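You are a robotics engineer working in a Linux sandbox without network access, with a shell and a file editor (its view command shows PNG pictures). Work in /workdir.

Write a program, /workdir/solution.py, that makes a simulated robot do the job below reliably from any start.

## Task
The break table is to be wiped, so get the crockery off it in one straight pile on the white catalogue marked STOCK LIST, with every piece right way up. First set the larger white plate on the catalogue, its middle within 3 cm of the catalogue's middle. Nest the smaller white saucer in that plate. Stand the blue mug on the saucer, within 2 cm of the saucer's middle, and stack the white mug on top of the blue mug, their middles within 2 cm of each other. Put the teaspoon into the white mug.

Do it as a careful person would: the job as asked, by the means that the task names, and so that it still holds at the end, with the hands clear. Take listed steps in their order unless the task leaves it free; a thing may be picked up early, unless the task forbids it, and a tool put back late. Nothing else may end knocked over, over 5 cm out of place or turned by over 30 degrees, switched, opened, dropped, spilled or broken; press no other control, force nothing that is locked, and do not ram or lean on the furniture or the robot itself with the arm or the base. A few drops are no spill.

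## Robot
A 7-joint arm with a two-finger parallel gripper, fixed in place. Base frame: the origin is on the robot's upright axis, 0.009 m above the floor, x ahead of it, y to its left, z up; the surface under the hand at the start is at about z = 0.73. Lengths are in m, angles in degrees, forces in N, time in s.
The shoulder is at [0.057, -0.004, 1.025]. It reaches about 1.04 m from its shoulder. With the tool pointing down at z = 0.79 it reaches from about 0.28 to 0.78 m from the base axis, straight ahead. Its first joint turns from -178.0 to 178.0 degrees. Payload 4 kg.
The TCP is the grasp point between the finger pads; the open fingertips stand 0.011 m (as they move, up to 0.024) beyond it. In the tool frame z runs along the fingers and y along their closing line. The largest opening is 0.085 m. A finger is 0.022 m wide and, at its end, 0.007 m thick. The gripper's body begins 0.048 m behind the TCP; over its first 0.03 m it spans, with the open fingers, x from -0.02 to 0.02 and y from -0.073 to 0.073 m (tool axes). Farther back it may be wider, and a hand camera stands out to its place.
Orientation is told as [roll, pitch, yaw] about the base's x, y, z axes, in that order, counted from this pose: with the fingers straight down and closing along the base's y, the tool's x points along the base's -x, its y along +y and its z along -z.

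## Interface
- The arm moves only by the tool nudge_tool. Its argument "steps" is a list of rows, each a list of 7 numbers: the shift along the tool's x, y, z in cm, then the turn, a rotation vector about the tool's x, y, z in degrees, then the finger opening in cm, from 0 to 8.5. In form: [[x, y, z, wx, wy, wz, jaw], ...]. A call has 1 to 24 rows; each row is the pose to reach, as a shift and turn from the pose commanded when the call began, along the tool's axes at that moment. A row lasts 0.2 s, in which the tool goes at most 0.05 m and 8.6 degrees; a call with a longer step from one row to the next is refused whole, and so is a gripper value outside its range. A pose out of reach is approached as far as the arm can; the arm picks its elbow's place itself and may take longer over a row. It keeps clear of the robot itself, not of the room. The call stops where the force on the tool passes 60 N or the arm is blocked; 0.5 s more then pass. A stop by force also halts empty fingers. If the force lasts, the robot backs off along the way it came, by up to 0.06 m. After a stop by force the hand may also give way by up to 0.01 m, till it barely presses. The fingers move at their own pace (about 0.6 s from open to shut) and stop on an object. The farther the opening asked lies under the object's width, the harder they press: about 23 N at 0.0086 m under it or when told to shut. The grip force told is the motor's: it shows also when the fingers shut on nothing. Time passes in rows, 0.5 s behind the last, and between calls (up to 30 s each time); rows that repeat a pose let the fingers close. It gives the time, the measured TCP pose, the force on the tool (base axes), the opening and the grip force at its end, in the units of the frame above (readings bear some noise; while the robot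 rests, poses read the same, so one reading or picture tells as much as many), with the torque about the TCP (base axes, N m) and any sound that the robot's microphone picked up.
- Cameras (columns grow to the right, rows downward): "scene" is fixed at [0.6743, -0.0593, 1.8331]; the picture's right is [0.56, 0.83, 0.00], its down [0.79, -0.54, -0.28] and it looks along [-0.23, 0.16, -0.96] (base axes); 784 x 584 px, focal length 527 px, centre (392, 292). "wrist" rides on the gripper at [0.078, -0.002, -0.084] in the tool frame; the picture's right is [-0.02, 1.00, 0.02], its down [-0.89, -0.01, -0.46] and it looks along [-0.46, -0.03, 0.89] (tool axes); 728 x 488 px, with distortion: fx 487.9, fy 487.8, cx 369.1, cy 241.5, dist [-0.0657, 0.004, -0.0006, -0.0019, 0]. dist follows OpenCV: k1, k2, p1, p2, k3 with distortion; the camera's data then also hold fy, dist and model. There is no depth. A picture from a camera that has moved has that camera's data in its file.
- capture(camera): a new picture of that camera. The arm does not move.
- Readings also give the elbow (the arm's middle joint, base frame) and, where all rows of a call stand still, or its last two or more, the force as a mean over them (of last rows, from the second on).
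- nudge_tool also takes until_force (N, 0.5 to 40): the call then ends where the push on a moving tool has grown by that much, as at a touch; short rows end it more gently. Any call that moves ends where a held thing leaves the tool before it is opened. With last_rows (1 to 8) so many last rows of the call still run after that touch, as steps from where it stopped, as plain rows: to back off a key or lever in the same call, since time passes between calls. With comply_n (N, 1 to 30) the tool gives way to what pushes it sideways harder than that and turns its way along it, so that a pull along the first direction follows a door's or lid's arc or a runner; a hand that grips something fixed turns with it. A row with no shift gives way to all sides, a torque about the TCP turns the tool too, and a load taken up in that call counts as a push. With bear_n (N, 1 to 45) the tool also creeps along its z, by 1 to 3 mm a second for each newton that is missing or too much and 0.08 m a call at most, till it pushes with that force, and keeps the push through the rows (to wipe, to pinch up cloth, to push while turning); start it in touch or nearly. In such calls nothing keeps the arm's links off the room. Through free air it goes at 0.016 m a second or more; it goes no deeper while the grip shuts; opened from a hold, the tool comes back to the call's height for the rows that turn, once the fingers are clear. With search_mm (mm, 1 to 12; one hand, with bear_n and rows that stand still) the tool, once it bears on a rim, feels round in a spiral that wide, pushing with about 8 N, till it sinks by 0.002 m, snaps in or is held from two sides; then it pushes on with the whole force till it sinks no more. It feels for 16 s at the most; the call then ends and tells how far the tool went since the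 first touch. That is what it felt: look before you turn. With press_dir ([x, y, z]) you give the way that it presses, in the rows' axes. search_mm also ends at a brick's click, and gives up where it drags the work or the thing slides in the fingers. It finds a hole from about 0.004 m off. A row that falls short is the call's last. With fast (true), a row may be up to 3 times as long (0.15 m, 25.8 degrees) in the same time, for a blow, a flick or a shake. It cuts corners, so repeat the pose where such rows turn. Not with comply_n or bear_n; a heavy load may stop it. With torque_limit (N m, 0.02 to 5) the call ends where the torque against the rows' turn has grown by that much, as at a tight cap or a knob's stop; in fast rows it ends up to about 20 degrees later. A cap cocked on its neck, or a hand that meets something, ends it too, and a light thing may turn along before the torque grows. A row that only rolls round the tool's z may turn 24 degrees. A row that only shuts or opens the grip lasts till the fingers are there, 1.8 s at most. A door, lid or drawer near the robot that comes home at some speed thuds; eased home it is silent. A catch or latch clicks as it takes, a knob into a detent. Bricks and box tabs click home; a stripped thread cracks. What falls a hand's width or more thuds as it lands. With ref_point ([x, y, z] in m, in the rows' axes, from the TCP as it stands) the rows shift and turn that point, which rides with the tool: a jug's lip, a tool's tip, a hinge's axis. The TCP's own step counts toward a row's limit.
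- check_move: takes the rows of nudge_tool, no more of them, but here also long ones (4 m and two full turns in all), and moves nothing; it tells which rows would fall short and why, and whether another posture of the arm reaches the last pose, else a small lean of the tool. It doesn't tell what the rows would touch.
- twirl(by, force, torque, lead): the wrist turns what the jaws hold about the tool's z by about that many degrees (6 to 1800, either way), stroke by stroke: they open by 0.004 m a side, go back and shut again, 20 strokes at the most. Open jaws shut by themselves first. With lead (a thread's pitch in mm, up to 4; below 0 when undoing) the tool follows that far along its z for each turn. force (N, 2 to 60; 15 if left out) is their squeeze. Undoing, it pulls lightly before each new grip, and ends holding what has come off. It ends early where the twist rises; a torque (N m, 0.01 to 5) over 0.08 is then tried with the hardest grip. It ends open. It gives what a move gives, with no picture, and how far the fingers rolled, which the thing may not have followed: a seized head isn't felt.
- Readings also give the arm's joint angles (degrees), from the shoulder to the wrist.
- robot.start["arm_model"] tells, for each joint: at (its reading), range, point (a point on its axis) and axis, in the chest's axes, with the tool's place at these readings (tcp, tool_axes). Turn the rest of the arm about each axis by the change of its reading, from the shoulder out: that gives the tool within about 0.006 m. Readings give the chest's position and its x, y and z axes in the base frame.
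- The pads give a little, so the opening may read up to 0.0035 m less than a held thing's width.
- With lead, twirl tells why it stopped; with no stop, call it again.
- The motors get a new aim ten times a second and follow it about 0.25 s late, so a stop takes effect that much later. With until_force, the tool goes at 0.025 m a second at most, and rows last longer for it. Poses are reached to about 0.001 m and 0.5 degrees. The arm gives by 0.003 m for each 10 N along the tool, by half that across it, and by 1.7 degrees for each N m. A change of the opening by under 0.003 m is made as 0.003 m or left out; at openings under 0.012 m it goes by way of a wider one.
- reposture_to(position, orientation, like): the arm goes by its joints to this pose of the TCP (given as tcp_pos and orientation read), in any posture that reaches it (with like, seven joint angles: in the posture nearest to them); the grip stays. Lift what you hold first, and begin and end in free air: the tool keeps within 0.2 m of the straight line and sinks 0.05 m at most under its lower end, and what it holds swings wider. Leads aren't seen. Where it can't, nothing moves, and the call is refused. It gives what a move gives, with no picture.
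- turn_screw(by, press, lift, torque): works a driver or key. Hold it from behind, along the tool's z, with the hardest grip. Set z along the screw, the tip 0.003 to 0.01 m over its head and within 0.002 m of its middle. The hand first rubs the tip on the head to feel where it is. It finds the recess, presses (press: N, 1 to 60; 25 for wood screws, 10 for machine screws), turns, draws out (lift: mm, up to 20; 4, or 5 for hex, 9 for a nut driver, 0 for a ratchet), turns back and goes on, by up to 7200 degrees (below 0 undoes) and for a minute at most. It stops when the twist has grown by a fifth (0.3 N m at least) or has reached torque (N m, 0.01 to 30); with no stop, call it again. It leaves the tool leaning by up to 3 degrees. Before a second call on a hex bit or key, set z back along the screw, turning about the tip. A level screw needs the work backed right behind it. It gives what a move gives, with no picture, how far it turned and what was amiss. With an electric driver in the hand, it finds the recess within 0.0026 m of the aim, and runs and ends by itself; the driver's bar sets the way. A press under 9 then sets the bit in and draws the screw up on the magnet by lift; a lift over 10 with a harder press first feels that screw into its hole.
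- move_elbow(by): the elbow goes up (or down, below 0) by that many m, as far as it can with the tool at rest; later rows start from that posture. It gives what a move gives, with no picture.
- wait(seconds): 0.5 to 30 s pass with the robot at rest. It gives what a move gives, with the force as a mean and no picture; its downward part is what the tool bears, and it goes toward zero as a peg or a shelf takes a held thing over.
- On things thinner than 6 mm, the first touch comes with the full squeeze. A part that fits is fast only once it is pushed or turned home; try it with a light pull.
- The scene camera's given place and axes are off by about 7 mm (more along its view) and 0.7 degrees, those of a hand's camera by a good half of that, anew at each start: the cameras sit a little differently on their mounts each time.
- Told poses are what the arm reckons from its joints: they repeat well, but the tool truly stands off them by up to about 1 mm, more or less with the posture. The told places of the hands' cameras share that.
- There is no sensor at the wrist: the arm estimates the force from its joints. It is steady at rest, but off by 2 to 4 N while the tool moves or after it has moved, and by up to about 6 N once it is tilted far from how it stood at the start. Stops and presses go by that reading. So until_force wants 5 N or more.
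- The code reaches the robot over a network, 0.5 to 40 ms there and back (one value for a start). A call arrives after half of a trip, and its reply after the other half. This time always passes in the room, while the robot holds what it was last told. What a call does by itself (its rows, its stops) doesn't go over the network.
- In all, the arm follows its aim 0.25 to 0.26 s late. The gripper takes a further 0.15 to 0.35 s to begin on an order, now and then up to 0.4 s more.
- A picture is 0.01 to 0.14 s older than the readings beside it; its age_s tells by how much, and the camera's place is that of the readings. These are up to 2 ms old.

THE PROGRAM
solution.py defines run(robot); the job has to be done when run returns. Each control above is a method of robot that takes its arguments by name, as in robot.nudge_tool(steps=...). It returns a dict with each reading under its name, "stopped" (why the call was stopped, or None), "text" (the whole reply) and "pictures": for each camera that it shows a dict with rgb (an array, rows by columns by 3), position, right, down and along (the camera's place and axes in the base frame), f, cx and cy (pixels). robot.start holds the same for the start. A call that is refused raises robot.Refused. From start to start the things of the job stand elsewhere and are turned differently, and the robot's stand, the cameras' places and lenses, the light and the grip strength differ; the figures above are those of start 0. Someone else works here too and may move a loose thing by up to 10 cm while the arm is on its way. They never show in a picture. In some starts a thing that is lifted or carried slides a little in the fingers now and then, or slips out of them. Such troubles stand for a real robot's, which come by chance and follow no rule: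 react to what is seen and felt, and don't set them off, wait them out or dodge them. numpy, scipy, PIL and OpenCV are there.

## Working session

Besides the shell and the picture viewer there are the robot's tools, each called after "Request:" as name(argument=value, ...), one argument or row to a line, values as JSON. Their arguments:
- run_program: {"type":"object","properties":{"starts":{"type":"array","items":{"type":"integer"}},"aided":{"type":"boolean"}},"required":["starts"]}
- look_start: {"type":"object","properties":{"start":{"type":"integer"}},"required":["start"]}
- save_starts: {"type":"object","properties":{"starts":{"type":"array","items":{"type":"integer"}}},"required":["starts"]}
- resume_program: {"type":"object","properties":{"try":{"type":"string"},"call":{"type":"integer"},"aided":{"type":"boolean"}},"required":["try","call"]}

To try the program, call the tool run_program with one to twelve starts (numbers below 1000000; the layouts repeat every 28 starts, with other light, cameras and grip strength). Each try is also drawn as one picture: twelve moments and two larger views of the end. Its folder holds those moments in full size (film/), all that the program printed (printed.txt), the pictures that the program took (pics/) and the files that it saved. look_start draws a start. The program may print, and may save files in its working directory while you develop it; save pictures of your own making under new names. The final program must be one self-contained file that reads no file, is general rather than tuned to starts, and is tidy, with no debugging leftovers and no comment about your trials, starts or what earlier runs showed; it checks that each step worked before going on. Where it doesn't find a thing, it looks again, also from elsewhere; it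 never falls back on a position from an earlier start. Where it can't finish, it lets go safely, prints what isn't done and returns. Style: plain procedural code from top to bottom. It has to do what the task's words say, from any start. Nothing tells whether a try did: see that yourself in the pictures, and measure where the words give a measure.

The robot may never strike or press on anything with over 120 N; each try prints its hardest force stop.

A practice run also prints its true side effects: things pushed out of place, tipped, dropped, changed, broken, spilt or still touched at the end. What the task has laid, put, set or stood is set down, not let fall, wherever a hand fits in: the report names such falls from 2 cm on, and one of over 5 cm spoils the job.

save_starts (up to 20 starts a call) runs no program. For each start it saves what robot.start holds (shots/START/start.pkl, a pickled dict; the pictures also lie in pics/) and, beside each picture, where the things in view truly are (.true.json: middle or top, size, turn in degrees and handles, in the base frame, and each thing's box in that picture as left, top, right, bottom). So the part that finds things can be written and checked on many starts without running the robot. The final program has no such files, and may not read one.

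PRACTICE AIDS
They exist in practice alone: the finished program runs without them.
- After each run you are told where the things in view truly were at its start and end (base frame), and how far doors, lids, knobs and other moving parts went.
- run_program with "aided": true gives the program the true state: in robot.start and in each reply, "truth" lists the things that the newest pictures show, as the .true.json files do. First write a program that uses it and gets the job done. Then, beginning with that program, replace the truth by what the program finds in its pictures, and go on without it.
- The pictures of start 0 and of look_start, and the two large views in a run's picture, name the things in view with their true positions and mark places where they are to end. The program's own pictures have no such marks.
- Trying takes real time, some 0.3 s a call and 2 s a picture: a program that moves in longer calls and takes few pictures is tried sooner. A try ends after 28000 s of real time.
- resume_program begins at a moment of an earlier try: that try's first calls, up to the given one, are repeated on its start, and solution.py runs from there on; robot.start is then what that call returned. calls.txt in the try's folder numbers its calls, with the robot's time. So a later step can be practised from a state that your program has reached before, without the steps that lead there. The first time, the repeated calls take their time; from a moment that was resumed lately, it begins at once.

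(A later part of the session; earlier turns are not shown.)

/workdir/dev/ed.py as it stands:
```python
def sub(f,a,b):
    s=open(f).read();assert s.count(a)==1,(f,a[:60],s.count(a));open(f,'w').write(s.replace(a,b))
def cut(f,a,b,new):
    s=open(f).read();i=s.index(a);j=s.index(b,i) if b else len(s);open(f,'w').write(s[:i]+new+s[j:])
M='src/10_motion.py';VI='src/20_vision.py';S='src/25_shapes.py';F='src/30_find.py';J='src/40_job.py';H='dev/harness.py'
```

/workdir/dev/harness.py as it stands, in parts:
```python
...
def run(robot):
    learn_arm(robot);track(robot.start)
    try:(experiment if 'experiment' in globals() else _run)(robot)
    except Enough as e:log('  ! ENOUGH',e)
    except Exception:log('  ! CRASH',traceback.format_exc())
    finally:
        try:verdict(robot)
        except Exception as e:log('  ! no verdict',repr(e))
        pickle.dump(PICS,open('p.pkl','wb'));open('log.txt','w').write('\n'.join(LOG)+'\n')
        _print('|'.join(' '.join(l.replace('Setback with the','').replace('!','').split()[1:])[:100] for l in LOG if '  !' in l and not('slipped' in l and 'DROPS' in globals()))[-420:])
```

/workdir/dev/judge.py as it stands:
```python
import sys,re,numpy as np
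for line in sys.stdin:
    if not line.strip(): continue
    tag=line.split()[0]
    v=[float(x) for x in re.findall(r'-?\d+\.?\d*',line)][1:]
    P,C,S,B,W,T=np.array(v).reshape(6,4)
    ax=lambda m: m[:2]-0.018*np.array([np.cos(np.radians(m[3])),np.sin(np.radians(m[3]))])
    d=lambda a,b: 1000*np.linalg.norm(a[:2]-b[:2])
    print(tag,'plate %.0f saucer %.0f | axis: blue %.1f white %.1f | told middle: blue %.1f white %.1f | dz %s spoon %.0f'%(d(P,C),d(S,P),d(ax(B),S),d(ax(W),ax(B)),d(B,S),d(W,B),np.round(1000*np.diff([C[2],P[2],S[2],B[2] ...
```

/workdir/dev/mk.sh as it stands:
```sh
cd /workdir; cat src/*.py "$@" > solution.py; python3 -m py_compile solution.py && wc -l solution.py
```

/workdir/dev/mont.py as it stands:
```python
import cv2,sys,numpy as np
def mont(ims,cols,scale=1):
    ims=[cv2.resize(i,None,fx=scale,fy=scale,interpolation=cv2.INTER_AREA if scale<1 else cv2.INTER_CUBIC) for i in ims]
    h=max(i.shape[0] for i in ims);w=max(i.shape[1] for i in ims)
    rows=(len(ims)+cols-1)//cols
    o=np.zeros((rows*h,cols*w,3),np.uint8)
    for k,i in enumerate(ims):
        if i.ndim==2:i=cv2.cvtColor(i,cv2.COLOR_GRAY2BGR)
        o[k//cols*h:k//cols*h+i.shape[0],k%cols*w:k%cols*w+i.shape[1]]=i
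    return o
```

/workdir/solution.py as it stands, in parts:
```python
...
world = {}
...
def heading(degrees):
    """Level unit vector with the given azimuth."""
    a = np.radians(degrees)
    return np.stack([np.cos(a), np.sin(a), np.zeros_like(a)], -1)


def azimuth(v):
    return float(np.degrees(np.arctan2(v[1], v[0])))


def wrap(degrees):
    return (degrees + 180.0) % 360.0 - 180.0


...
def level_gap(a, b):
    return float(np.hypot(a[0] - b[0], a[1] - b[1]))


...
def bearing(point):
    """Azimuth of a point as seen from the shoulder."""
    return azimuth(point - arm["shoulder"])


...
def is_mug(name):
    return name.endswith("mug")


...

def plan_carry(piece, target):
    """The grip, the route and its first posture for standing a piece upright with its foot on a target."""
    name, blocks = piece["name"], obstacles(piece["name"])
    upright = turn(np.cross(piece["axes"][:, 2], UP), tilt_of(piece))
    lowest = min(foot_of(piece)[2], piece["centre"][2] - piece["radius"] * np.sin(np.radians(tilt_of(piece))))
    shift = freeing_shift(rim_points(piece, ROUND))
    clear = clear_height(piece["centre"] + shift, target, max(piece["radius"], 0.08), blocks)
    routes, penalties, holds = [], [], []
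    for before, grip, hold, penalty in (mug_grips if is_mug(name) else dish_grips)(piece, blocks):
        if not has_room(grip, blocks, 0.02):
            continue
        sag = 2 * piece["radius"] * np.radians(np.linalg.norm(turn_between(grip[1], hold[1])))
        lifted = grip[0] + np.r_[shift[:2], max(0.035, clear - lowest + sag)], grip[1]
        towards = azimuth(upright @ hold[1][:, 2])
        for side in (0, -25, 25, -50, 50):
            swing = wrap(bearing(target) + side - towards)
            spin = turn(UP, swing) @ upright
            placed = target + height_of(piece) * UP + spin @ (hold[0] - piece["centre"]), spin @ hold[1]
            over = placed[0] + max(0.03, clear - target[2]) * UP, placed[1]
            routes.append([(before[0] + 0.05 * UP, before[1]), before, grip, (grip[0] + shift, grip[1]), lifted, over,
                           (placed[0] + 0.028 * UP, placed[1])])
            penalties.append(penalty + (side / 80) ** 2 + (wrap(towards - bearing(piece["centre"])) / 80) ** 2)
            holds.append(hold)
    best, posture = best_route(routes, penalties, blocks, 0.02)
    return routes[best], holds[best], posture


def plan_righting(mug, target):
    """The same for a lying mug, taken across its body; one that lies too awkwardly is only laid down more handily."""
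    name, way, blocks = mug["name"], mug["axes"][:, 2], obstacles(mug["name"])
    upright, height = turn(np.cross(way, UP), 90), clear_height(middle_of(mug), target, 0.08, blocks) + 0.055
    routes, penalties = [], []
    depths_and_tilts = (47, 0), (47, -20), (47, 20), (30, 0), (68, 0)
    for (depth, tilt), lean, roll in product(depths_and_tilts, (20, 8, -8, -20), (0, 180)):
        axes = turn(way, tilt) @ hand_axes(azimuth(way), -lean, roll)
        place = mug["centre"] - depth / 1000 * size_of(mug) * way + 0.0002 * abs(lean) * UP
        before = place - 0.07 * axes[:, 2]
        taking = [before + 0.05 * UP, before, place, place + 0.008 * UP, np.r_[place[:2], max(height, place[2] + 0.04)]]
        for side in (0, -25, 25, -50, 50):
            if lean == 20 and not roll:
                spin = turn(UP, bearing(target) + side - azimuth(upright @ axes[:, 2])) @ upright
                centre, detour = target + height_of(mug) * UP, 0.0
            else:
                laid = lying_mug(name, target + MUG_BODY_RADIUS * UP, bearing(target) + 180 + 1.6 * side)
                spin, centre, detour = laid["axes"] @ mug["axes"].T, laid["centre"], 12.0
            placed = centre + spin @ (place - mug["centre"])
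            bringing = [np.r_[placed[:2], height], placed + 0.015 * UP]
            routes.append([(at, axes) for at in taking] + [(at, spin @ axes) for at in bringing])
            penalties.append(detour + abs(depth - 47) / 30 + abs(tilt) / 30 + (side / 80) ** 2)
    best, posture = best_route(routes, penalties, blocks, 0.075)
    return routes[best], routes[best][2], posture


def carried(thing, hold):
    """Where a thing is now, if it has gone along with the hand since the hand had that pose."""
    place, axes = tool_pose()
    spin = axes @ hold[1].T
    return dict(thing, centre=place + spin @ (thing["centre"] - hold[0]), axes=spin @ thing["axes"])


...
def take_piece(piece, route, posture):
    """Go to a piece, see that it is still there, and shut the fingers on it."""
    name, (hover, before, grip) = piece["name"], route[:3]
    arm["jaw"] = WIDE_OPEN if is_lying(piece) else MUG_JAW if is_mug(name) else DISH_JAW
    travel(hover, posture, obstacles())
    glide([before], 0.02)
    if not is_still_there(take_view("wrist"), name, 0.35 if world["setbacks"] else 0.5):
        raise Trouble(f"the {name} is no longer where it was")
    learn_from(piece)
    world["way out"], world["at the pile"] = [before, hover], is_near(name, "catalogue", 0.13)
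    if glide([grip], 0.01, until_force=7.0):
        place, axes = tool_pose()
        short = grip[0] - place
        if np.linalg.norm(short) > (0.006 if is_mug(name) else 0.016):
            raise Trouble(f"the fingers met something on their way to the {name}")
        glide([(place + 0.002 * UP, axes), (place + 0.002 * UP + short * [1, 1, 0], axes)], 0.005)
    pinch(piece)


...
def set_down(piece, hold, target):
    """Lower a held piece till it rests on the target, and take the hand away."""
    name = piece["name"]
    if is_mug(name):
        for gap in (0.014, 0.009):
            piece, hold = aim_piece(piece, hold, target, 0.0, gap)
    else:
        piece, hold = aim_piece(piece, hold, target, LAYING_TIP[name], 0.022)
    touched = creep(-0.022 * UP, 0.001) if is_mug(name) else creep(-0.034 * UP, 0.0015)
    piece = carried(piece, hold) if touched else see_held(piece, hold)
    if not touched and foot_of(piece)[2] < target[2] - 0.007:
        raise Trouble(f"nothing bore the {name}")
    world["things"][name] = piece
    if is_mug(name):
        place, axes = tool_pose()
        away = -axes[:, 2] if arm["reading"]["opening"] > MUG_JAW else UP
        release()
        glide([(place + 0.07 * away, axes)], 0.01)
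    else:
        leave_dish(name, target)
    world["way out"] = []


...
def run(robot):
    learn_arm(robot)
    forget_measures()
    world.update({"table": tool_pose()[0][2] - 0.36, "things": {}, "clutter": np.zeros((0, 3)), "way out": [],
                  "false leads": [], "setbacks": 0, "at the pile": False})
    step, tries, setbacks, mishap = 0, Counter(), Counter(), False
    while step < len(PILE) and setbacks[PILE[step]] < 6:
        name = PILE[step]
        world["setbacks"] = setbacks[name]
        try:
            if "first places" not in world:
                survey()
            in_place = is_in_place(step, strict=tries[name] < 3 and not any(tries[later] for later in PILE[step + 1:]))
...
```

```bash
cd /workdir && python - <<'E'
exec(open('dev/ed.py').read())
sub(J,'''def plan_carry(piece, target):''','''def bump_penalty(place):
    """How much it speaks against a grip that the fingers were stopped on their way to it, or to one nearby."""
    return 5 * sum(max(0, 1 - np.linalg.norm(place - bump) / 0.05) for bump in world["bumps"])


def handle_penalty(piece, spin):
    """How much it speaks against turning the white mug so that its handle does not come over the blue mug's."""
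    lower = world["things"].get("blue mug", piece)
    askew = abs(wrap(azimuth(spin @ piece["axes"][:, 0]) - azimuth(lower["axes"][:, 0])))
    return np.interp(askew, [20, 60], [0, 1]) * (piece["name"] == "white mug")


def plan_carry(piece, target):''')
sub(J,'''        towards = azimuth(upright @ hold[1][:, 2])
''','''        towards = azimuth(upright @ hold[1][:, 2])
        penalty += bump_penalty(grip[0]) + (wrap(towards - bearing(piece["centre"])) / 80) ** 2
''')
sub(J,'''penalties.append(penalty + (side / 80) ** 2 + (wrap(towards - bearing(piece["centre"])) / 80) ** 2)''','''penalties.append(penalty + (side / 80) ** 2 + handle_penalty(piece, spin))''')
sub(J,'''penalties.append(detour + abs(depth - 47) / 30 + abs(tilt) / 30 + (side / 80) ** 2)''','''penalties.append(detour + bump_penalty(place) + abs(depth - 47) / 30 + abs(tilt) / 30 + (side / 80) ** 2)''')
sub(J,'''(0.006 if is_mug(name) else 0.016):
''','''(0.006 if is_mug(name) else 0.016):
            world["bumps"].append(grip[0])
''')
sub(J,'''"false leads": [], ''','''"false leads": [], "bumps": [], ''')
sub(J,'''    name = piece["name"]
    if is_mug(name):
        for gap''','''    name = piece["name"]
    if name == "blue mug":
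        # Its handle draws its middle a little off its axis.
        target = target - 0.003 * heading(azimuth(carried(piece, hold)["axes"][:, 0]))
    if is_mug(name):
        for gap''')
sub(H,"""T,'cpu'""","""T,'told',[round(1e3*level_gap(a['centre'],b['centre'])) for a,b in zip(L[2:4],L[3:5])],'cpu'""")
sub(H,"[:100] for l in LOG","[:130] for l in LOG")
E
sh dev/mk.sh; awk 'length>120' solution.py; sh dev/mk.sh dev/harness.py; python -c "import ast;ast.parse(open('solution.py').read())"
```

```text
1720 solution.py
1809 solution.py
```

Request:
run_program(
  starts=[124,125,126,127,128,129,130,131,132,133,134,135],
  aided=true,
)

```text
start 124: the program ran to its end; ended at 456 s after 164 calls; force stops 0; side effects: none; picture: runs/037_start124/film.png
truly, at the start (base frame, m): side plate middle [0.643, -0.117, 0.859], turned -92.0 degrees; stock catalogue middle [0.691, 0.313, 0.807], turned -84.0 degrees; saucer middle [0.468, 0.586, 0.857], turned -92.0 degrees; mug middle [0.468, 0.568, 0.8], turned -92.0 degrees; mug middle [0.642, -0.135, 0.8], turned -92.0 degrees; teaspoon middle [0.473, 0.238, 0.758], turned 8.0 degrees
truly, at the end (base frame, m): side plate middle [0.696, 0.314, 0.825], turned -46.0 degrees; stock catalogue middle [0.691, 0.313, 0.808], turned -84.0 degrees; saucer middle [0.697, 0.314, 0.831], turned -125.0 degrees; mug middle [0.688, 0.302, 0.876], turned -126.0 degrees; mug middle [0.694, 0.299, 0.97], turned -105.0 degrees; teaspoon middle [0.719, 0.327, 0.992], turned -156.0 degrees
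Done.|VERDICT ok [5, 1, 3, 0, 23] [17, 6, 45, 94, 22] [0, 0, 0, 0, 2, 65] told [15, 7] cpu 89

start 125: the program ran to its end; ended at 486 s after 181 calls; force stops 0; side effects: none; picture: runs/037_start125/film.png
truly, at the start (base frame, m): side plate middle [0.712, -0.06, 0.849], turned -87.0 degrees; stock catalogue middle [0.725, 0.369, 0.798], turned -79.0 degrees; saucer middle [0.482, 0.621, 0.847], turned -87.0 degrees; mug middle [0.483, 0.602, 0.79], turned -87.0 degrees; teaspoon middle [0.503, 0.138, 0.749], turned -125.0 degrees
truly, at the end (base frame, m): side plate middle [0.732, 0.372, 0.815], turned -87.0 degrees; stock catalogue middle [0.725, 0.369, 0.799], turned -79.0 degrees; saucer middle [0.732, 0.373, 0.822], turned -102.0 degrees; mug middle [0.731, 0.358, 0.866], turned -100.0 degrees; mug middle [0.739, 0.359, 0.959], turned -74.0 degrees; teaspoon middle [0.748, 0.392, 0.982], turned -102.0 degrees
spoon: the fingers did not get the spoon|Done.|VERDICT ok [8, 1, 4, 1, 21] [16, 7, 44, 93, 23] [0, 0, 0, 0, 2, 94] told [15, 8] cpu 92

start 126: the program ran to its end; ended at 552 s after 187 calls; force stops 0; side effects: none; picture: runs/037_start126/film.png
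truly, at the start (base frame, m): side plate middle [0.716, -0.244, 0.848], turned -84.0 degrees; stock catalogue middle [0.704, 0.177, 0.797], turned -76.0 degrees; saucer middle [0.452, 0.41, 0.846], turned -84.0 degrees; mug middle [0.453, 0.393, 0.79], turned -84.0 degrees; mug middle [0.718, -0.262, 0.79], turned -84.0 degrees; teaspoon middle [0.593, -0.036, 0.75], turned 174.0 degrees; marker box middle [0.691, 0.156, 0.768], turned -76.0 degrees
truly, at the end (base frame, m): side plate middle [0.708, 0.174, 0.815], turned -47.0 degrees; stock catalogue middle [0.704, 0.177, 0.799], turned -76.0 degrees; saucer middle [0.706, 0.174, 0.821], turned -109.0 degrees; mug middle [0.703, 0.162, 0.864], turned -109.0 degrees; mug middle [0.71, 0.16, 0.955], turned -87.0 degrees; teaspoon middle [0.73, 0.181, 0.978], turned -164.0 degrees
blue mug: the blue mug is no longer where it was|Done.|VERDICT ok [5, 2, 6, 1, 21] [16, 6, 43, 91, 23] [0, 0, 0, 0, 2, 66] told [12, 7] cpu 156

start 127: the program ran to its end; ended at 459 s after 170 calls; force stops 0; side effects: none; picture: runs/037_start127/film.png
truly, at the start (base frame, m): side plate middle [0.708, -0.144, 0.859], turned -90.0 degrees; stock catalogue middle [0.744, 0.283, 0.808], turned -82.0 degrees; saucer middle [0.515, 0.548, 0.858], turned -90.0 degrees; mug middle [0.515, 0.529, 0.801], turned -90.0 degrees; mug middle [0.708, -0.162, 0.801], turned -90.0 degrees; teaspoon middle [0.525, 0.199, 0.76], turned 128.0 degrees
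truly, at the end (base frame, m): side plate middle [0.75, 0.283, 0.826], turned -48.0 degrees; stock catalogue middle [0.744, 0.283, 0.809], turned -82.0 degrees; saucer middle [0.751, 0.284, 0.832], turned -112.0 degrees; mug middle [0.745, 0.27, 0.876], turned -119.0 degrees; mug middle [0.752, 0.268, 0.97], turned -95.0 degrees; teaspoon middle [0.776, 0.284, 0.993], turned 174.0 degrees
Done.|VERDICT ok [6, 1, 3, 0, 23] [17, 6, 44, 94, 23] [0, 0, 0, 0, 1, 66] told [15, 7] cpu 90

start 128: the program ran to its end; ended at 500 s after 180 calls; force stops 0; side effects: none; picture: runs/037_start128/film.png
truly, at the start (base frame, m): side plate middle [0.678, -0.468, 0.869], turned -93.0 degrees; stock catalogue middle [0.737, -0.041, 0.818], turned -85.0 degrees; saucer middle [0.521, 0.236, 0.868], turned -93.0 degrees; mug middle [0.52, 0.218, 0.811], turned -93.0 degrees; mug middle [0.677, -0.486, 0.811], turned -93.0 degrees; teaspoon middle [0.547, -0.416, 0.769], turned -130.0 degrees
truly, at the end (base frame, m): side plate middle [0.742, -0.038, 0.836], turned -42.0 degrees; stock catalogue middle [0.737, -0.041, 0.819], turned -85.0 degrees; saucer middle [0.744, -0.04, 0.842], turned -106.0 degrees; mug middle [0.74, -0.052, 0.886], turned -111.0 degrees; mug middle [0.743, -0.053, 0.979], turned -104.0 degrees; teaspoon middle [0.766, -0.03, 1.001], turned -153.0 degrees
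Done.|VERDICT ok [6, 3, 6, 1, 19] [17, 6, 44, 93, 22] [0, 0, 0, 0, 3, 64] told [13, 3] cpu 99

start 129: the program ran to its end; ended at 529 s after 178 calls; force stops 0; side effects: none; picture: runs/037_start129/film.png
truly, at the start (base frame, m): side plate middle [0.581, -0.482, 0.85], turned -97.0 degrees; stock catalogue middle [0.667, -0.063, 0.799], turned -89.0 degrees; saucer middle [0.47, 0.226, 0.849], turned -97.0 degrees; mug middle [0.468, 0.208, 0.792], turned -97.0 degrees; mug middle [0.579, -0.5, 0.792], turned -97.0 degrees; teaspoon middle [0.392, -0.43, 0.751], turned 113.0 degrees
truly, at the end (base frame, m): side plate middle [0.665, -0.062, 0.817], turned -37.0 degrees; stock catalogue middle [0.667, -0.063, 0.801], turned -89.0 degrees; saucer middle [0.667, -0.061, 0.823], turned -152.0 degrees; mug middle [0.664, -0.074, 0.867], turned -108.0 degrees; mug middle [0.669, -0.075, 0.96], turned -91.0 degrees; teaspoon middle [0.687, -0.071, 0.983], turned 141.0 degrees
Done.|VERDICT ok [2, 2, 5, 0, 23] [16, 6, 44, 93, 23] [0, 0, 0, 0, 2, 65] told [13, 5] cpu 92

start 130: the program ran to its end; ended at 627 s after 208 calls; force stops 0; side effects: none; picture: runs/037_start130/film.png
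truly, at the start (base frame, m): side plate middle [0.637, -0.414, 0.829], turned -89.0 degrees; stock catalogue middle [0.668, -0.005, 0.78], turned -81.0 degrees; saucer middle [0.447, 0.246, 0.827], turned -90.0 degrees; mug middle [0.447, 0.229, 0.773], turned -89.0 degrees; mug middle [0.637, -0.431, 0.773], turned -89.0 degrees; teaspoon middle [0.479, -0.083, 0.734], turned 2.0 degrees
truly, at the end (base frame, m): side plate middle [0.671, -0.003, 0.797], turned -49.0 degrees; stock catalogue middle [0.668, -0.005, 0.781], turned -81.0 degrees; saucer middle [0.673, -0.003, 0.803], turned -140.0 degrees; mug middle [0.676, -0.016, 0.845], turned -93.0 degrees; mug middle [0.681, -0.017, 0.933], turned -75.0 degrees; teaspoon middle [0.685, -0.02, 0.955], turned 119.0 degrees
Done.|VERDICT ok [4, 2, 6, 2, 22] [16, 6, 42, 88, 22] [0, 0, 0, 0, 5, 62] told [13, 5] cpu 113

start 131: the program ran to its end; ended at 553 s after 193 calls; force stops 0; side effects: none; picture: runs/037_start131/film.png
truly, at the start (base frame, m): side plate middle [0.704, -0.278, 0.829], turned -86.0 degrees; stock catalogue middle [0.71, 0.133, 0.78], turned -78.0 degrees; saucer middle [0.474, 0.37, 0.827], turned -86.0 degrees; mug middle [0.474, 0.353, 0.773], turned -86.0 degrees; mug middle [0.705, -0.295, 0.773], turned -86.0 degrees; teaspoon middle [0.562, -0.167, 0.734], turned 156.0 degrees
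truly, at the end (base frame, m): side plate middle [0.71, 0.134, 0.797], turned -50.0 degrees; stock catalogue middle [0.71, 0.133, 0.781], turned -78.0 degrees; saucer middle [0.71, 0.133, 0.803], turned -125.0 degrees; mug middle [0.711, 0.119, 0.845], turned -93.0 degrees; mug middle [0.716, 0.119, 0.934], turned -78.0 degrees; teaspoon middle [0.733, 0.127, 0.956], turned 161.0 degrees; pencil box middle [0.692, 0.4, 0.8], turned 141.0 degrees
white mug: the white mug is no longer where it was|Done.|VERDICT ok [1, 1, 4, 1, 23] [16, 6, 42, 89, 22] [0, 0, 0, 0, 3, 65] told [14, 5] cpu 98

start 132: the program ran to its end; ended at 452 s after 164 calls; force stops 0; side effects: none; picture: runs/037_start132/film.png
truly, at the start (base frame, m): side plate middle [0.7, -0.349, 0.852], turned -91.0 degrees; stock catalogue middle [0.745, 0.071, 0.802], turned -83.0 degrees; saucer middle [0.525, 0.335, 0.851], turned -91.0 degrees; mug middle [0.524, 0.317, 0.795], turned -91.0 degrees; teaspoon middle [0.575, -0.129, 0.754], turned 116.0 degrees
truly, at the end (base frame, m): side plate middle [0.746, 0.068, 0.819], turned -66.0 degrees; stock catalogue middle [0.744, 0.071, 0.803], turned -83.0 degrees; saucer middle [0.745, 0.068, 0.825], turned -136.0 degrees; mug middle [0.74, 0.054, 0.869], turned -114.0 degrees; mug middle [0.745, 0.052, 0.96], turned -97.0 degrees; teaspoon middle [0.767, 0.06, 0.983], turned 152.0 degrees
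Done.|VERDICT ok [4, 1, 3, 1, 22] [16, 6, 44, 91, 23] [0, 0, 0, 0, 3, 65] told [15, 5] cpu 87

start 133: the program ran to its end; ended at 519 s after 183 calls; force stops 0; side effects: none; picture: runs/037_start133/film.png
truly, at the start (base frame, m): side plate middle [0.623, -0.359, 0.824], turned -94.0 degrees; stock catalogue middle [0.688, 0.048, 0.775], turned -86.0 degrees; saucer middle [0.487, 0.319, 0.822], turned -94.0 degrees; mug middle [0.486, 0.301, 0.768], turned -94.0 degrees; mug middle [0.622, -0.377, 0.768], turned -94.0 degrees; teaspoon middle [0.542, -0.197, 0.728], turned -175.0 degrees
truly, at the end (base frame, m): side plate middle [0.693, 0.052, 0.792], turned -65.0 degrees; stock catalogue middle [0.688, 0.048, 0.776], turned -86.0 degrees; saucer middle [0.695, 0.053, 0.798], turned -139.0 degrees; mug middle [0.692, 0.039, 0.84], turned -101.0 degrees; mug middle [0.698, 0.039, 0.93], turned -82.0 degrees; teaspoon middle [0.714, 0.066, 0.952], turned -145.0 degrees
Done.|VERDICT ok [6, 2, 3, 0, 21] [16, 6, 42, 90, 22] [0, 0, 0, 0, 2, 65] told [14, 6] cpu 85

start 134: the program ran to its end; ended at 453 s after 162 calls; force stops 0; side effects: none; picture: runs/037_start134/film.png
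truly, at the start (base frame, m): side plate middle [0.692, -0.019, 0.823], turned -92.0 degrees; stock catalogue middle [0.737, 0.39, 0.774], turned -83.0 degrees; saucer middle [0.524, 0.649, 0.821], turned -91.0 degrees; mug middle [0.524, 0.632, 0.767], turned -92.0 degrees; teaspoon middle [0.512, 0.152, 0.727], turned 114.0 degrees
truly, at the end (base frame, m): side plate middle [0.742, 0.392, 0.79], turned -92.0 degrees; stock catalogue middle [0.737, 0.39, 0.775], turned -83.0 degrees; saucer middle [0.743, 0.391, 0.797], turned -121.0 degrees; mug middle [0.739, 0.378, 0.839], turned -106.0 degrees; mug middle [0.744, 0.378, 0.928], turned -93.0 degrees; teaspoon middle [0.766, 0.395, 0.95], turned -180.0 degrees
Done.|VERDICT ok [5, 1, 4, 1, 21] [15, 7, 42, 89, 22] [0, 0, 0, 0, 2, 64] told [14, 5] cpu 90

start 135: the program ran to its end; ended at 499 s after 180 calls; force stops 0; side effects: none; picture: runs/037_start135/film.png
truly, at the start (base frame, m): side plate middle [0.72, -0.18, 0.824], turned -83.0 degrees; stock catalogue middle [0.706, 0.229, 0.775], turned -75.0 degrees; saucer middle [0.458, 0.454, 0.822], turned -83.0 degrees; mug middle [0.46, 0.436, 0.768], turned -83.0 degrees; mug middle [0.722, -0.197, 0.768], turned -83.0 degrees; teaspoon middle [0.454, 0.179, 0.729], turned 90.0 degrees
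truly, at the end (base frame, m): side plate middle [0.711, 0.229, 0.792], turned -41.0 degrees; stock catalogue middle [0.706, 0.229, 0.776], turned -75.0 degrees; saucer middle [0.717, 0.232, 0.798], turned -135.0 degrees; mug middle [0.716, 0.217, 0.84], turned -98.0 degrees; mug middle [0.724, 0.217, 0.928], turned -74.0 degrees; teaspoon middle [0.741, 0.231, 0.95], turned 168.0 degrees; marker box middle [0.693, 0.208, 0.746], turned -75.0 degrees
Done.|VERDICT ok [5, 7, 3, 1, 22] [16, 6, 42, 88, 22] [0, 0, 0, 0, 2, 65] told [15, 8] cpu 105
```

```bash
cd /workdir && cp -r src src_v7; grep -n "spoon" runs/037_start125/log.txt | cut -c1-190 | tail -42
```

```text
10:  24.2 spot spoon ['spoon [0.5, 0.138, 0.739] err [-2.6  0.  -3.1] tilt 0.0/0 yaw -0 sup [0.9] su 0.0 size 1.012'] 3
90: 337.4 measure 41 spoon [0.504, 0.14, 0.744] err [1.2 2.2 2.2] tilt 0.0/0 yaw 0 sup [0.89] su 0.0 size 0.998
93: 343.0     send put_spoon [0.4186, 0.006, 1.1346] F [1.6, 2.5, -0.3] o 0.0853 0.0  
95: 356.6     send put_spoon [0.5173, 0.1581, 0.8873] F [-0.1, -0.7, 1.7] o 0.0853 0.1  
96: 358.5     send put_spoon [0.5174, 0.1572, 0.8878] F [-0.2, -0.1, 1.7] o 0.0235 0.1  
97: 362.9   ~ put_spoon teaspoon world [  1. -47.   0.] hand [-38.  29. -90.] yaw -125.0 -123.0 tilt 0 18
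98: 362.9     send put_spoon [0.5162, 0.1582, 0.798] F [-0.7, 0.3, 1.2] o 0.0235 0.0  
99: 368.2     send put_spoon [0.5158, 0.1576, 0.7666] F [-0.1, -0.2, 1.0] o 0.0235 0.9 stopped in row 24: the force on the tool changed by as much as was ask 
100: 368.9     send put_spoon [0.5156, 0.158, 0.7676] F [1.6, -0.5, -0.4] o 0.0235 0.0  
101: 370.6     send put_spoon [0.5158, 0.1584, 0.7678] F [-0.5, -0.9, 0.3] o 0.0 33.4  
102: 370.6   ! Setback with the spoon: the fingers did not get the spoon
106: 394.8 measure 44 spoon [0.506, 0.093, 0.744] err [1.9 2.5 6.2] tilt 0.0/18 yaw -1 sup [0.92] su 0.0 size 1.007
109: 401.5     send put_spoon [0.445, 0.0038, 1.1347] F [1.2, 1.6, 0.5] o 0.0848 0.1  
111: 413.9     send put_spoon [0.5178, 0.1129, 0.8876] F [0.2, -0.7, 0.2] o 0.0848 0.0  
112: 415.9     send put_spoon [0.5178, 0.113, 0.8875] F [0.1, -0.6, 0.2] o 0.0245 0.0  
113: 420.2     send put_spoon [0.5179, 0.1117, 0.7981] F [1.2, 0.3, -0.1] o 0.0245 0.0  
114: 425.6     send put_spoon [0.5179, 0.1112, 0.7663] F [0.6, 0.0, -0.1] o 0.0245 0.0 stopped in row 24: the force on the tool changed by as much as was ask 
115: 426.3     send put_spoon [0.518, 0.111, 0.7674] F [1.1, -0.1, -1.2] o 0.0245 0.0  
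116: 427.8     send put_spoon [0.518, 0.1112, 0.7675] F [-0.6, 0.5, -0.6] o 0.008 41.8  
119: 445.2     send put_spoon [0.7406, 0.3871, 1.0133] F [3.3, 1.9, -0.1] o 0.0027 36.5  
120: 446.5   ~ put_spoon teaspoon world [ 2.  3. -2.] hand [-0.  0.  4.] yaw -98.0 -102.0 tilt 100 95
121: 446.5     send put_spoon [0.7405, 0.3869, 1.0135] F [2.5, 1.3, -0.5] o 0.024 0.0  
122: 449.8     send put_spoon [0.7027, 0.3226, 1.1157] F [1.0, 1.8, -1.4] o 0.024 0.0  
```

View /workdir/runs/037_start125/film.png

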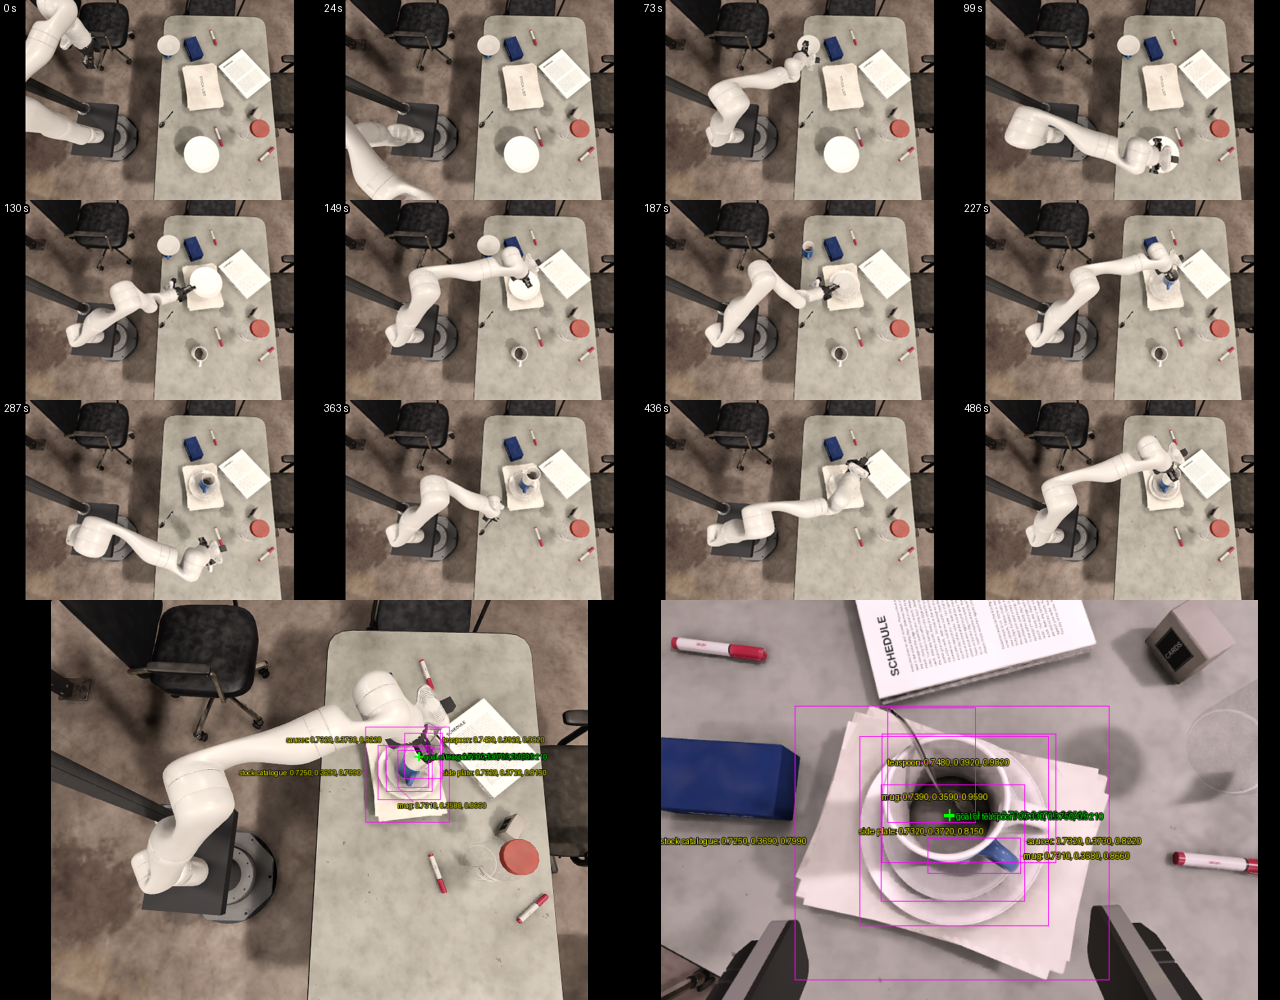

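```bash
cd /workdir && sh dev/mk.sh && awk 'length>120' solution.py; grep -nE "truth|pickle|open\(|harness" solution.py; md5sum solution.py; cp solution.py dev/final_038.py
```

```text
1720 solution.py
2e10ab7ec0ed7674b8d09554f3833962  solution.py
```

Request:
run_program(
  starts=[136,137,138,139,140,141,142,143,144,145,146,147],
  aided=false,
)

```text
start 136: the program ran to its end; ended at 483 s after 178 calls; force stops 0; side effects: none; picture: runs/038_start136/film.png
truly, at the start (base frame, m): side plate middle [0.656, -0.244, 0.838], turned -94.0 degrees; stock catalogue middle [0.721, 0.172, 0.788], turned -86.0 degrees; saucer middle [0.516, 0.447, 0.836], turned -94.0 degrees; mug middle [0.514, 0.43, 0.78], turned -94.0 degrees; teaspoon middle [0.526, -0.089, 0.74], turned -174.0 degrees; marker box middle [0.705, 0.153, 0.758], turned -86.0 degrees
truly, at the end (base frame, m): side plate middle [0.727, 0.173, 0.805], turned -44.0 degrees; stock catalogue middle [0.721, 0.172, 0.789], turned -86.0 degrees; saucer middle [0.728, 0.174, 0.811], turned -154.0 degrees; mug middle [0.721, 0.16, 0.855], turned -118.0 degrees; mug middle [0.725, 0.159, 0.946], turned -105.0 degrees; teaspoon middle [0.744, 0.189, 0.968], turned -136.0 degrees
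Setback with the white mug: the white mug is no longer where it was
Done.

start 137: the program ran to its end; ended at 490 s after 186 calls; force stops 0; side effects: none; picture: runs/038_start137/film.png
truly, at the start (base frame, m): side plate middle [0.694, -0.139, 0.87], turned -93.0 degrees; stock catalogue middle [0.751, 0.288, 0.819], turned -85.0 degrees; saucer middle [0.534, 0.565, 0.868], turned -93.0 degrees; mug middle [0.533, 0.547, 0.811], turned -93.0 degrees; mug middle [0.693, -0.157, 0.811], turned -93.0 degrees; teaspoon middle [0.529, -0.122, 0.77], turned 160.0 degrees
truly, at the end (base frame, m): side plate middle [0.754, 0.287, 0.836], turned -50.0 degrees; stock catalogue middle [0.751, 0.288, 0.82], turned -85.0 degrees; saucer middle [0.754, 0.287, 0.842], turned -114.0 degrees; mug middle [0.748, 0.274, 0.887], turned -116.0 degrees; mug middle [0.753, 0.272, 0.981], turned -102.0 degrees; teaspoon middle [0.778, 0.287, 1.003], turned 170.0 degrees
Done.

start 138: the program ran to its end; ended at 505 s after 184 calls; force stops 0; side effects: none; picture: runs/038_start138/film.png
truly, at the start (base frame, m): side plate middle [0.643, -0.454, 0.845], turned -96.0 degrees; stock catalogue middle [0.723, -0.04, 0.795], turned -88.0 degrees; saucer middle [0.527, 0.242, 0.843], turned -96.0 degrees; mug middle [0.525, 0.225, 0.787], turned -96.0 degrees; mug middle [0.641, -0.472, 0.787], turned -96.0 degrees; teaspoon middle [0.576, -0.311, 0.747], turned -115.0 degrees
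truly, at the end (base frame, m): side plate middle [0.725, -0.039, 0.812], turned -59.0 degrees; stock catalogue middle [0.723, -0.04, 0.796], turned -88.0 degrees; saucer middle [0.719, -0.036, 0.818], turned -110.0 degrees; mug middle [0.715, -0.049, 0.862], turned -110.0 degrees; mug middle [0.721, -0.05, 0.953], turned -89.0 degrees; teaspoon middle [0.74, -0.023, 0.976], turned -152.0 degrees
Setback with the white mug: the white mug is no longer where it was
Done.

start 139: the program ran to its end; ended at 586 s after 209 calls; force stops 0; side effects: none; picture: runs/038_start139/film.png
truly, at the start (base frame, m): side plate middle [0.668, -0.346, 0.865], turned -89.0 degrees; stock catalogue middle [0.696, 0.086, 0.814], turned -81.0 degrees; saucer middle [0.461, 0.348, 0.864], turned -89.0 degrees; mug middle [0.461, 0.33, 0.806], turned -89.0 degrees; mug middle [0.668, -0.364, 0.806], turned -89.0 degrees; teaspoon middle [0.576, -0.217, 0.765], turned 28.0 degrees
truly, at the end (base frame, m): side plate middle [0.696, 0.087, 0.831], turned -56.0 degrees; stock catalogue middle [0.696, 0.086, 0.815], turned -81.0 degrees; saucer middle [0.699, 0.089, 0.838], turned -132.0 degrees; mug middle [0.695, 0.08, 0.882], turned -117.0 degrees; mug middle [0.701, 0.078, 0.976], turned -97.0 degrees; teaspoon middle [0.723, 0.088, 0.998], turned 157.0 degrees; marker box middle [0.681, 0.065, 0.783], turned -81.0 degrees
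Done.

start 140: the program ran to its end; ended at 492 s after 174 calls; force stops 0; side effects: none; picture: runs/038_start140/film.png
truly, at the start (base frame, m): side plate middle [0.626, -0.138, 0.835], turned -92.0 degrees; stock catalogue middle [0.677, 0.28, 0.785], turned -84.0 degrees; saucer middle [0.463, 0.549, 0.833], turned -92.0 degrees; mug middle [0.462, 0.531, 0.777], turned -92.0 degrees; mug middle [0.625, -0.156, 0.777], turned -92.0 degrees; teaspoon middle [0.476, -0.03, 0.737], turned 147.0 degrees; marker box middle [0.661, 0.261, 0.755], turned -84.0 degrees
truly, at the end (base frame, m): side plate middle [0.684, 0.283, 0.802], turned -31.0 degrees; stock catalogue middle [0.677, 0.28, 0.786], turned -84.0 degrees; saucer middle [0.686, 0.284, 0.808], turned -119.0 degrees; mug middle [0.678, 0.274, 0.852], turned -130.0 degrees; mug middle [0.684, 0.27, 0.942], turned -108.0 degrees; teaspoon middle [0.711, 0.282, 0.965], turned 173.0 degrees
Done.

start 141: the program ran to its end; ended at 404 s after 156 calls; force stops 0; side effects: none; picture: runs/038_start141/film.png
truly, at the start (base frame, m): side plate middle [0.668, -0.077, 0.845], turned -84.0 degrees; stock catalogue middle [0.661, 0.345, 0.795], turned -76.0 degrees; saucer middle [0.411, 0.581, 0.843], turned -84.0 degrees; mug middle [0.412, 0.563, 0.787], turned -84.0 degrees; teaspoon middle [0.52, 0.119, 0.747], turned -151.0 degrees
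truly, at the end (base frame, m): side plate middle [0.666, 0.346, 0.812], turned -35.0 degrees; stock catalogue middle [0.661, 0.345, 0.796], turned -76.0 degrees; saucer middle [0.667, 0.346, 0.818], turned -99.0 degrees; mug middle [0.664, 0.332, 0.862], turned -105.0 degrees; mug middle [0.67, 0.331, 0.953], turned -88.0 degrees; teaspoon middle [0.688, 0.358, 0.975], turned -150.0 degrees
Done.

start 142: the program ran to its end; ended at 460 s after 176 calls; force stops 0; side effects: none; picture: runs/038_start142/film.png
truly, at the start (base frame, m): side plate middle [0.727, -0.456, 0.86], turned -89.0 degrees; stock catalogue middle [0.758, -0.026, 0.809], turned -81.0 degrees; saucer middle [0.525, 0.237, 0.859], turned -89.0 degrees; mug middle [0.525, 0.219, 0.802], turned -89.0 degrees; mug middle [0.727, -0.474, 0.802], turned -89.0 degrees; teaspoon middle [0.522, -0.277, 0.76], turned 40.0 degrees
truly, at the end (base frame, m): side plate middle [0.762, -0.03, 0.827], turned -85.0 degrees; stock catalogue middle [0.758, -0.026, 0.81], turned -81.0 degrees; saucer middle [0.767, -0.031, 0.833], turned -98.0 degrees; mug middle [0.764, -0.046, 0.878], turned -105.0 degrees; mug middle [0.769, -0.047, 0.97], turned -88.0 degrees; teaspoon middle [0.788, -0.043, 0.995], turned 146.0 degrees
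Setback with the white mug: the fingers met something on their way to the white mug
Done.

start 143: the program ran to its end; ended at 586 s after 207 calls; force stops 0; side effects: none; picture: runs/038_start143/film.png
truly, at the start (base frame, m): side plate middle [0.675, -0.174, 0.83], turned -85.0 degrees; stock catalogue middle [0.673, 0.237, 0.781], turned -77.0 degrees; saucer middle [0.432, 0.47, 0.828], turned -85.0 degrees; mug middle [0.433, 0.452, 0.774], turned -85.0 degrees; mug middle [0.677, -0.192, 0.774], turned -85.0 degrees; teaspoon middle [0.455, -0.087, 0.734], turned -76.0 degrees
truly, at the end (base frame, m): side plate middle [0.677, 0.237, 0.797], turned -44.0 degrees; stock catalogue middle [0.673, 0.237, 0.782], turned -77.0 degrees; saucer middle [0.677, 0.238, 0.803], turned -128.0 degrees; mug middle [0.671, 0.224, 0.846], turned -114.0 degrees; mug middle [0.676, 0.223, 0.935], turned -98.0 degrees; teaspoon middle [0.691, 0.254, 0.956], turned -124.0 degrees
Setback with the spoon: the fingers did not get the spoon
Done.

start 144: the program ran to its end; ended at 435 s after 164 calls; force stops 0; side effects: none; picture: runs/038_start144/film.png
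truly, at the start (base frame, m): side plate middle [0.637, -0.061, 0.868], turned -86.0 degrees; stock catalogue middle [0.643, 0.372, 0.816], turned -78.0 degrees; saucer middle [0.393, 0.622, 0.866], turned -86.0 degrees; mug middle [0.395, 0.604, 0.809], turned -86.0 degrees; mug middle [0.638, -0.079, 0.809], turned -86.0 degrees; teaspoon middle [0.536, 0.144, 0.767], turned -158.0 degrees; marker box middle [0.628, 0.35, 0.786], turned -78.0 degrees
truly, at the end (base frame, m): side plate middle [0.646, 0.371, 0.834], turned -34.0 degrees; stock catalogue middle [0.643, 0.372, 0.818], turned -78.0 degrees; saucer middle [0.647, 0.371, 0.84], turned -123.0 degrees; mug middle [0.642, 0.357, 0.885], turned -118.0 degrees; mug middle [0.646, 0.355, 0.979], turned -102.0 degrees; teaspoon middle [0.67, 0.385, 1.005], turned -149.0 degrees
Done.

start 145: the program ran to its end; ended at 508 s after 182 calls; force stops 0; side effects: none; picture: runs/038_start145/film.png
truly, at the start (base frame, m): side plate middle [0.644, -0.26, 0.836], turned -96.0 degrees; stock catalogue middle [0.722, 0.154, 0.786], turned -88.0 degrees; saucer middle [0.525, 0.436, 0.835], turned -96.0 degrees; mug middle [0.522, 0.418, 0.779], turned -96.0 degrees; mug middle [0.642, -0.278, 0.779], turned -96.0 degrees; teaspoon middle [0.568, -0.057, 0.738], turned -16.0 degrees; marker box middle [0.705, 0.136, 0.756], turned -88.0 degrees
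truly, at the end (base frame, m): side plate middle [0.726, 0.153, 0.803], turned -48.0 degrees; stock catalogue middle [0.722, 0.154, 0.787], turned -88.0 degrees; saucer middle [0.727, 0.153, 0.81], turned -133.0 degrees; mug middle [0.719, 0.14, 0.853], turned -123.0 degrees; mug middle [0.725, 0.137, 0.945], turned -101.0 degrees; teaspoon middle [0.748, 0.159, 0.966], turned -169.0 degrees
Done.

start 146: the program ran to its end; ended at 396 s after 156 calls; force stops 0; side effects: none; picture: runs/038_start146/film.png
truly, at the start (base frame, m): side plate middle [0.688, -0.095, 0.865], turned -83.0 degrees; stock catalogue middle [0.674, 0.334, 0.813], turned -75.0 degrees; saucer middle [0.415, 0.57, 0.863], turned -83.0 degrees; mug middle [0.417, 0.552, 0.806], turned -83.0 degrees; mug middle [0.69, -0.113, 0.806], turned -83.0 degrees; teaspoon middle [0.527, 0.121, 0.765], turned 150.0 degrees
truly, at the end (base frame, m): side plate middle [0.68, 0.334, 0.831], turned -34.0 degrees; stock catalogue middle [0.674, 0.334, 0.815], turned -75.0 degrees; saucer middle [0.682, 0.337, 0.837], turned -129.0 degrees; mug middle [0.677, 0.323, 0.882], turned -107.0 degrees; mug middle [0.684, 0.322, 0.974], turned -85.0 degrees; teaspoon middle [0.704, 0.338, 0.997], turned 177.0 degrees
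Done.

start 147: the program ran to its end; ended at 497 s after 189 calls; force stops 0; side effects: none; picture: runs/038_start147/film.png
truly, at the start (base frame, m): side plate middle [0.679, -0.355, 0.818], turned -91.0 degrees; stock catalogue middle [0.719, 0.052, 0.769], turned -83.0 degrees; saucer middle [0.505, 0.307, 0.816], turned -91.0 degrees; mug middle [0.504, 0.29, 0.762], turned -91.0 degrees; mug middle [0.679, -0.372, 0.762], turned -91.0 degrees; teaspoon middle [0.557, -0.234, 0.723], turned -104.0 degrees
truly, at the end (base frame, m): side plate middle [0.725, 0.052, 0.785], turned -61.0 degrees; stock catalogue middle [0.719, 0.052, 0.77], turned -83.0 degrees; saucer middle [0.727, 0.051, 0.791], turned -137.0 degrees; mug middle [0.726, 0.037, 0.834], turned -99.0 degrees; mug middle [0.732, 0.036, 0.922], turned -82.0 degrees; teaspoon middle [0.745, 0.063, 0.944], turned -144.0 degrees
Done.
```

```bash
cd /workdir; python dev/judge.py <<'E'
136 0.727 0.173 0.805 -44 0.721 0.172 0.789 -86 0.728 0.174 0.811 -154 0.721 0.16 0.855 -118 0.725 0.159 0.946 -105 0.744 0.189 0.968 -136
137 0.754 0.287 0.836 -50 0.751 0.288 0.82 -85 0.754 0.287 0.842 -114 0.748 0.274 0.887 -116 0.753 0.272 0.981 -102 0.778 0.287 1.003 170
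138 0.725 -0.039 0.812 -59 0.723 -0.04 0.796 -88 0.719 -0.036 0.818 -110 0.715 -0.049 0.862 -110 0.721 -0.05 0.953 -89 0.74 -0.023 0.976 -152
139 0.696 0.087 0.831 -56 0.696 0.086 0.815 -81 0.699 0.089 0.838 -132 0.695 0.08 0.882 -117 0.701 0.078 0.976 -97 0.723 0.088 0.998 157
140 0.684 0.283 0.802 -31 0.677 0.28 0.786 -84 0.686 0.284 0.808 -119 0.678 0.274 0.852 -130 0.684 0.27 0.942 -108 0.711 0.282 0.965 173
141 0.666 0.346 0.812 -35 0.661 0.345 0.796 -76 0.667 0.346 0.818 -99 0.664 0.332 0.862 -105 0.67 0.331 0.953 -88 0.688 0.358 0.975 -150
142 0.762 -0.03 0.827 -85 0.758 -0.026 0.81 -81 0.767 -0.031 0.833 -98 0.764 -0.046 0.878 -105 0.769 -0.047 0.97 -88 0.788 -0.043 0.995 146
143 0.677 0.237 0.797 -44 0.673 0.237 0.782 -77 0.677 0.238 0.803 -128 0.671 0.224 0.846 -114 0.676 0.223 0.935 -98 0.691 0.254 0.956 -124
144 0.646 0.371 0.834 -34 0.643 0.372 0.818 -78 0.647 0.371 0.84 -123 0.642 0.357 0.885 -118 0.646 0.355 0.979 -102 0.67 0.385 1.005 -149
145 0.726 0.153 0.803 -48 0.722 0.154 0.787 -88 0.727 0.153 0.81 -133 0.719 0.14 0.853 -123 0.725 0.137 0.945 -101 0.748 0.159 0.966 -169
146 0.68 0.334 0.831 -34 0.674 0.334 0.815 -75 0.682 0.337 0.837 -129 0.677 0.323 0.882 -107 0.684 0.322 0.974 -85 0.704 0.338 0.997 177
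147 0.725 0.052 0.785 -61 0.719 0.052 0.77 -83 0.727 0.051 0.791 -137 0.726 0.037 0.834 -99 0.732 0.036 0.922 -82 0.745 0.063 0.944 -144
E
python - <<'E'
import glob,cv2,sys;sys.path.insert(0,'dev')
from mont import mont
ims=[]
for s in range(136,148):
    f=sorted(glob.glob(f'runs/038_start{s}/pics/*_wrist.png'))[-2]
    im=cv2.imread(f)[20:440,120:620].copy();cv2.putText(im,str(s),(5,30),0,1,(0,255,0),2);ims.append(im)
cv2.imwrite('pics/m.png',mont(ims,4,0.66))
E
ls runs/038_start142/pics | grep png | tail -20 | tr '\n' ' '; echo; ls runs/038_start143/pics | grep png | tail -14 | tr '\n' ' '
```

```text
136 plate 6 saucer 1 | axis: blue 2.4 white 0.5 | told middle: blue 15.7 white 4.1 | dz [16.  6. 44. 91. 22.] spoon 19
137 plate 3 saucer 0 | axis: blue 3.7 white 1.0 | told middle: blue 14.3 white 5.4 | dz [16.  6. 45. 94. 22.] spoon 21
138 plate 2 saucer 7 | axis: blue 4.5 white 0.5 | told middle: blue 13.6 white 6.1 | dz [16.  6. 44. 91. 23.] spoon 21
139 plate 1 saucer 4 | axis: blue 8.2 white 0.2 | told middle: blue 9.8 white 6.3 | dz [16.  7. 44. 94. 22.] spoon 21
140 plate 8 saucer 2 | axis: blue 5.2 white 0.7 | told middle: blue 12.8 white 7.2 | dz [16.  6. 44. 90. 23.] spoon 22
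141 plate 5 saucer 1 | axis: blue 3.8 white 0.8 | told middle: blue 14.3 white 6.1 | dz [16.  6. 44. 91. 22.] spoon 21
142 plate 6 saucer 5 | axis: blue 2.9 white 0.5 | told middle: blue 15.3 white 5.1 | dz [17.  6. 45. 92. 25.] spoon 24
143 plate 4 saucer 1 | axis: blue 2.8 white 0.4 | told middle: blue 15.2 white 5.1 | dz [15.  6. 43. 89. 21.] spoon 18
144 plate 3 saucer 1 | axis: blue 3.9 white 0.8 | told middle: blue 14.9 white 4.5 | dz [16.  6. 45. 94. 26.] spoon 24
145 plate 4 saucer 1 | axis: blue 2.8 white 0.6 | told middle: blue 15.3 white 6.7 | dz [16.  7. 43. 92. 21.] spoon 20
146 plate 6 saucer 4 | axis: blue 3.2 white 0.3 | told middle: blue 14.9 white 7.1 | dz [16.  6. 45. 92. 23.] spoon 22
147 plate 6 saucer 2 | axis: blue 4.2 white 1.2 | told middle: blue 14.0 white 6.1 | dz [15.  6. 43. 88. 22.] spoon 18
124_wrist.png 131_wrist.png 133_wrist.png 135_wrist.png 137_wrist.png 143_wrist.png 147_wrist.png 149_wrist.png 153_wrist.png 158_wrist.png 160_wrist.png 167_wrist.png 169_wrist.png 171_wrist.png 176_wrist.png 181_wrist.png 200_wrist.png 202_wrist.png 204_wrist.png 206_wrist.png 
167_wrist.png 170_wrist.png 176_wrist.png 181_wrist.png 185_wrist.png 190_wrist.png 195_wrist.png 205_wrist.png 209_wrist.png 214_wrist.png 228_wrist.png 232_wrist.png 236_wrist.png 241_wrist.png 
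```

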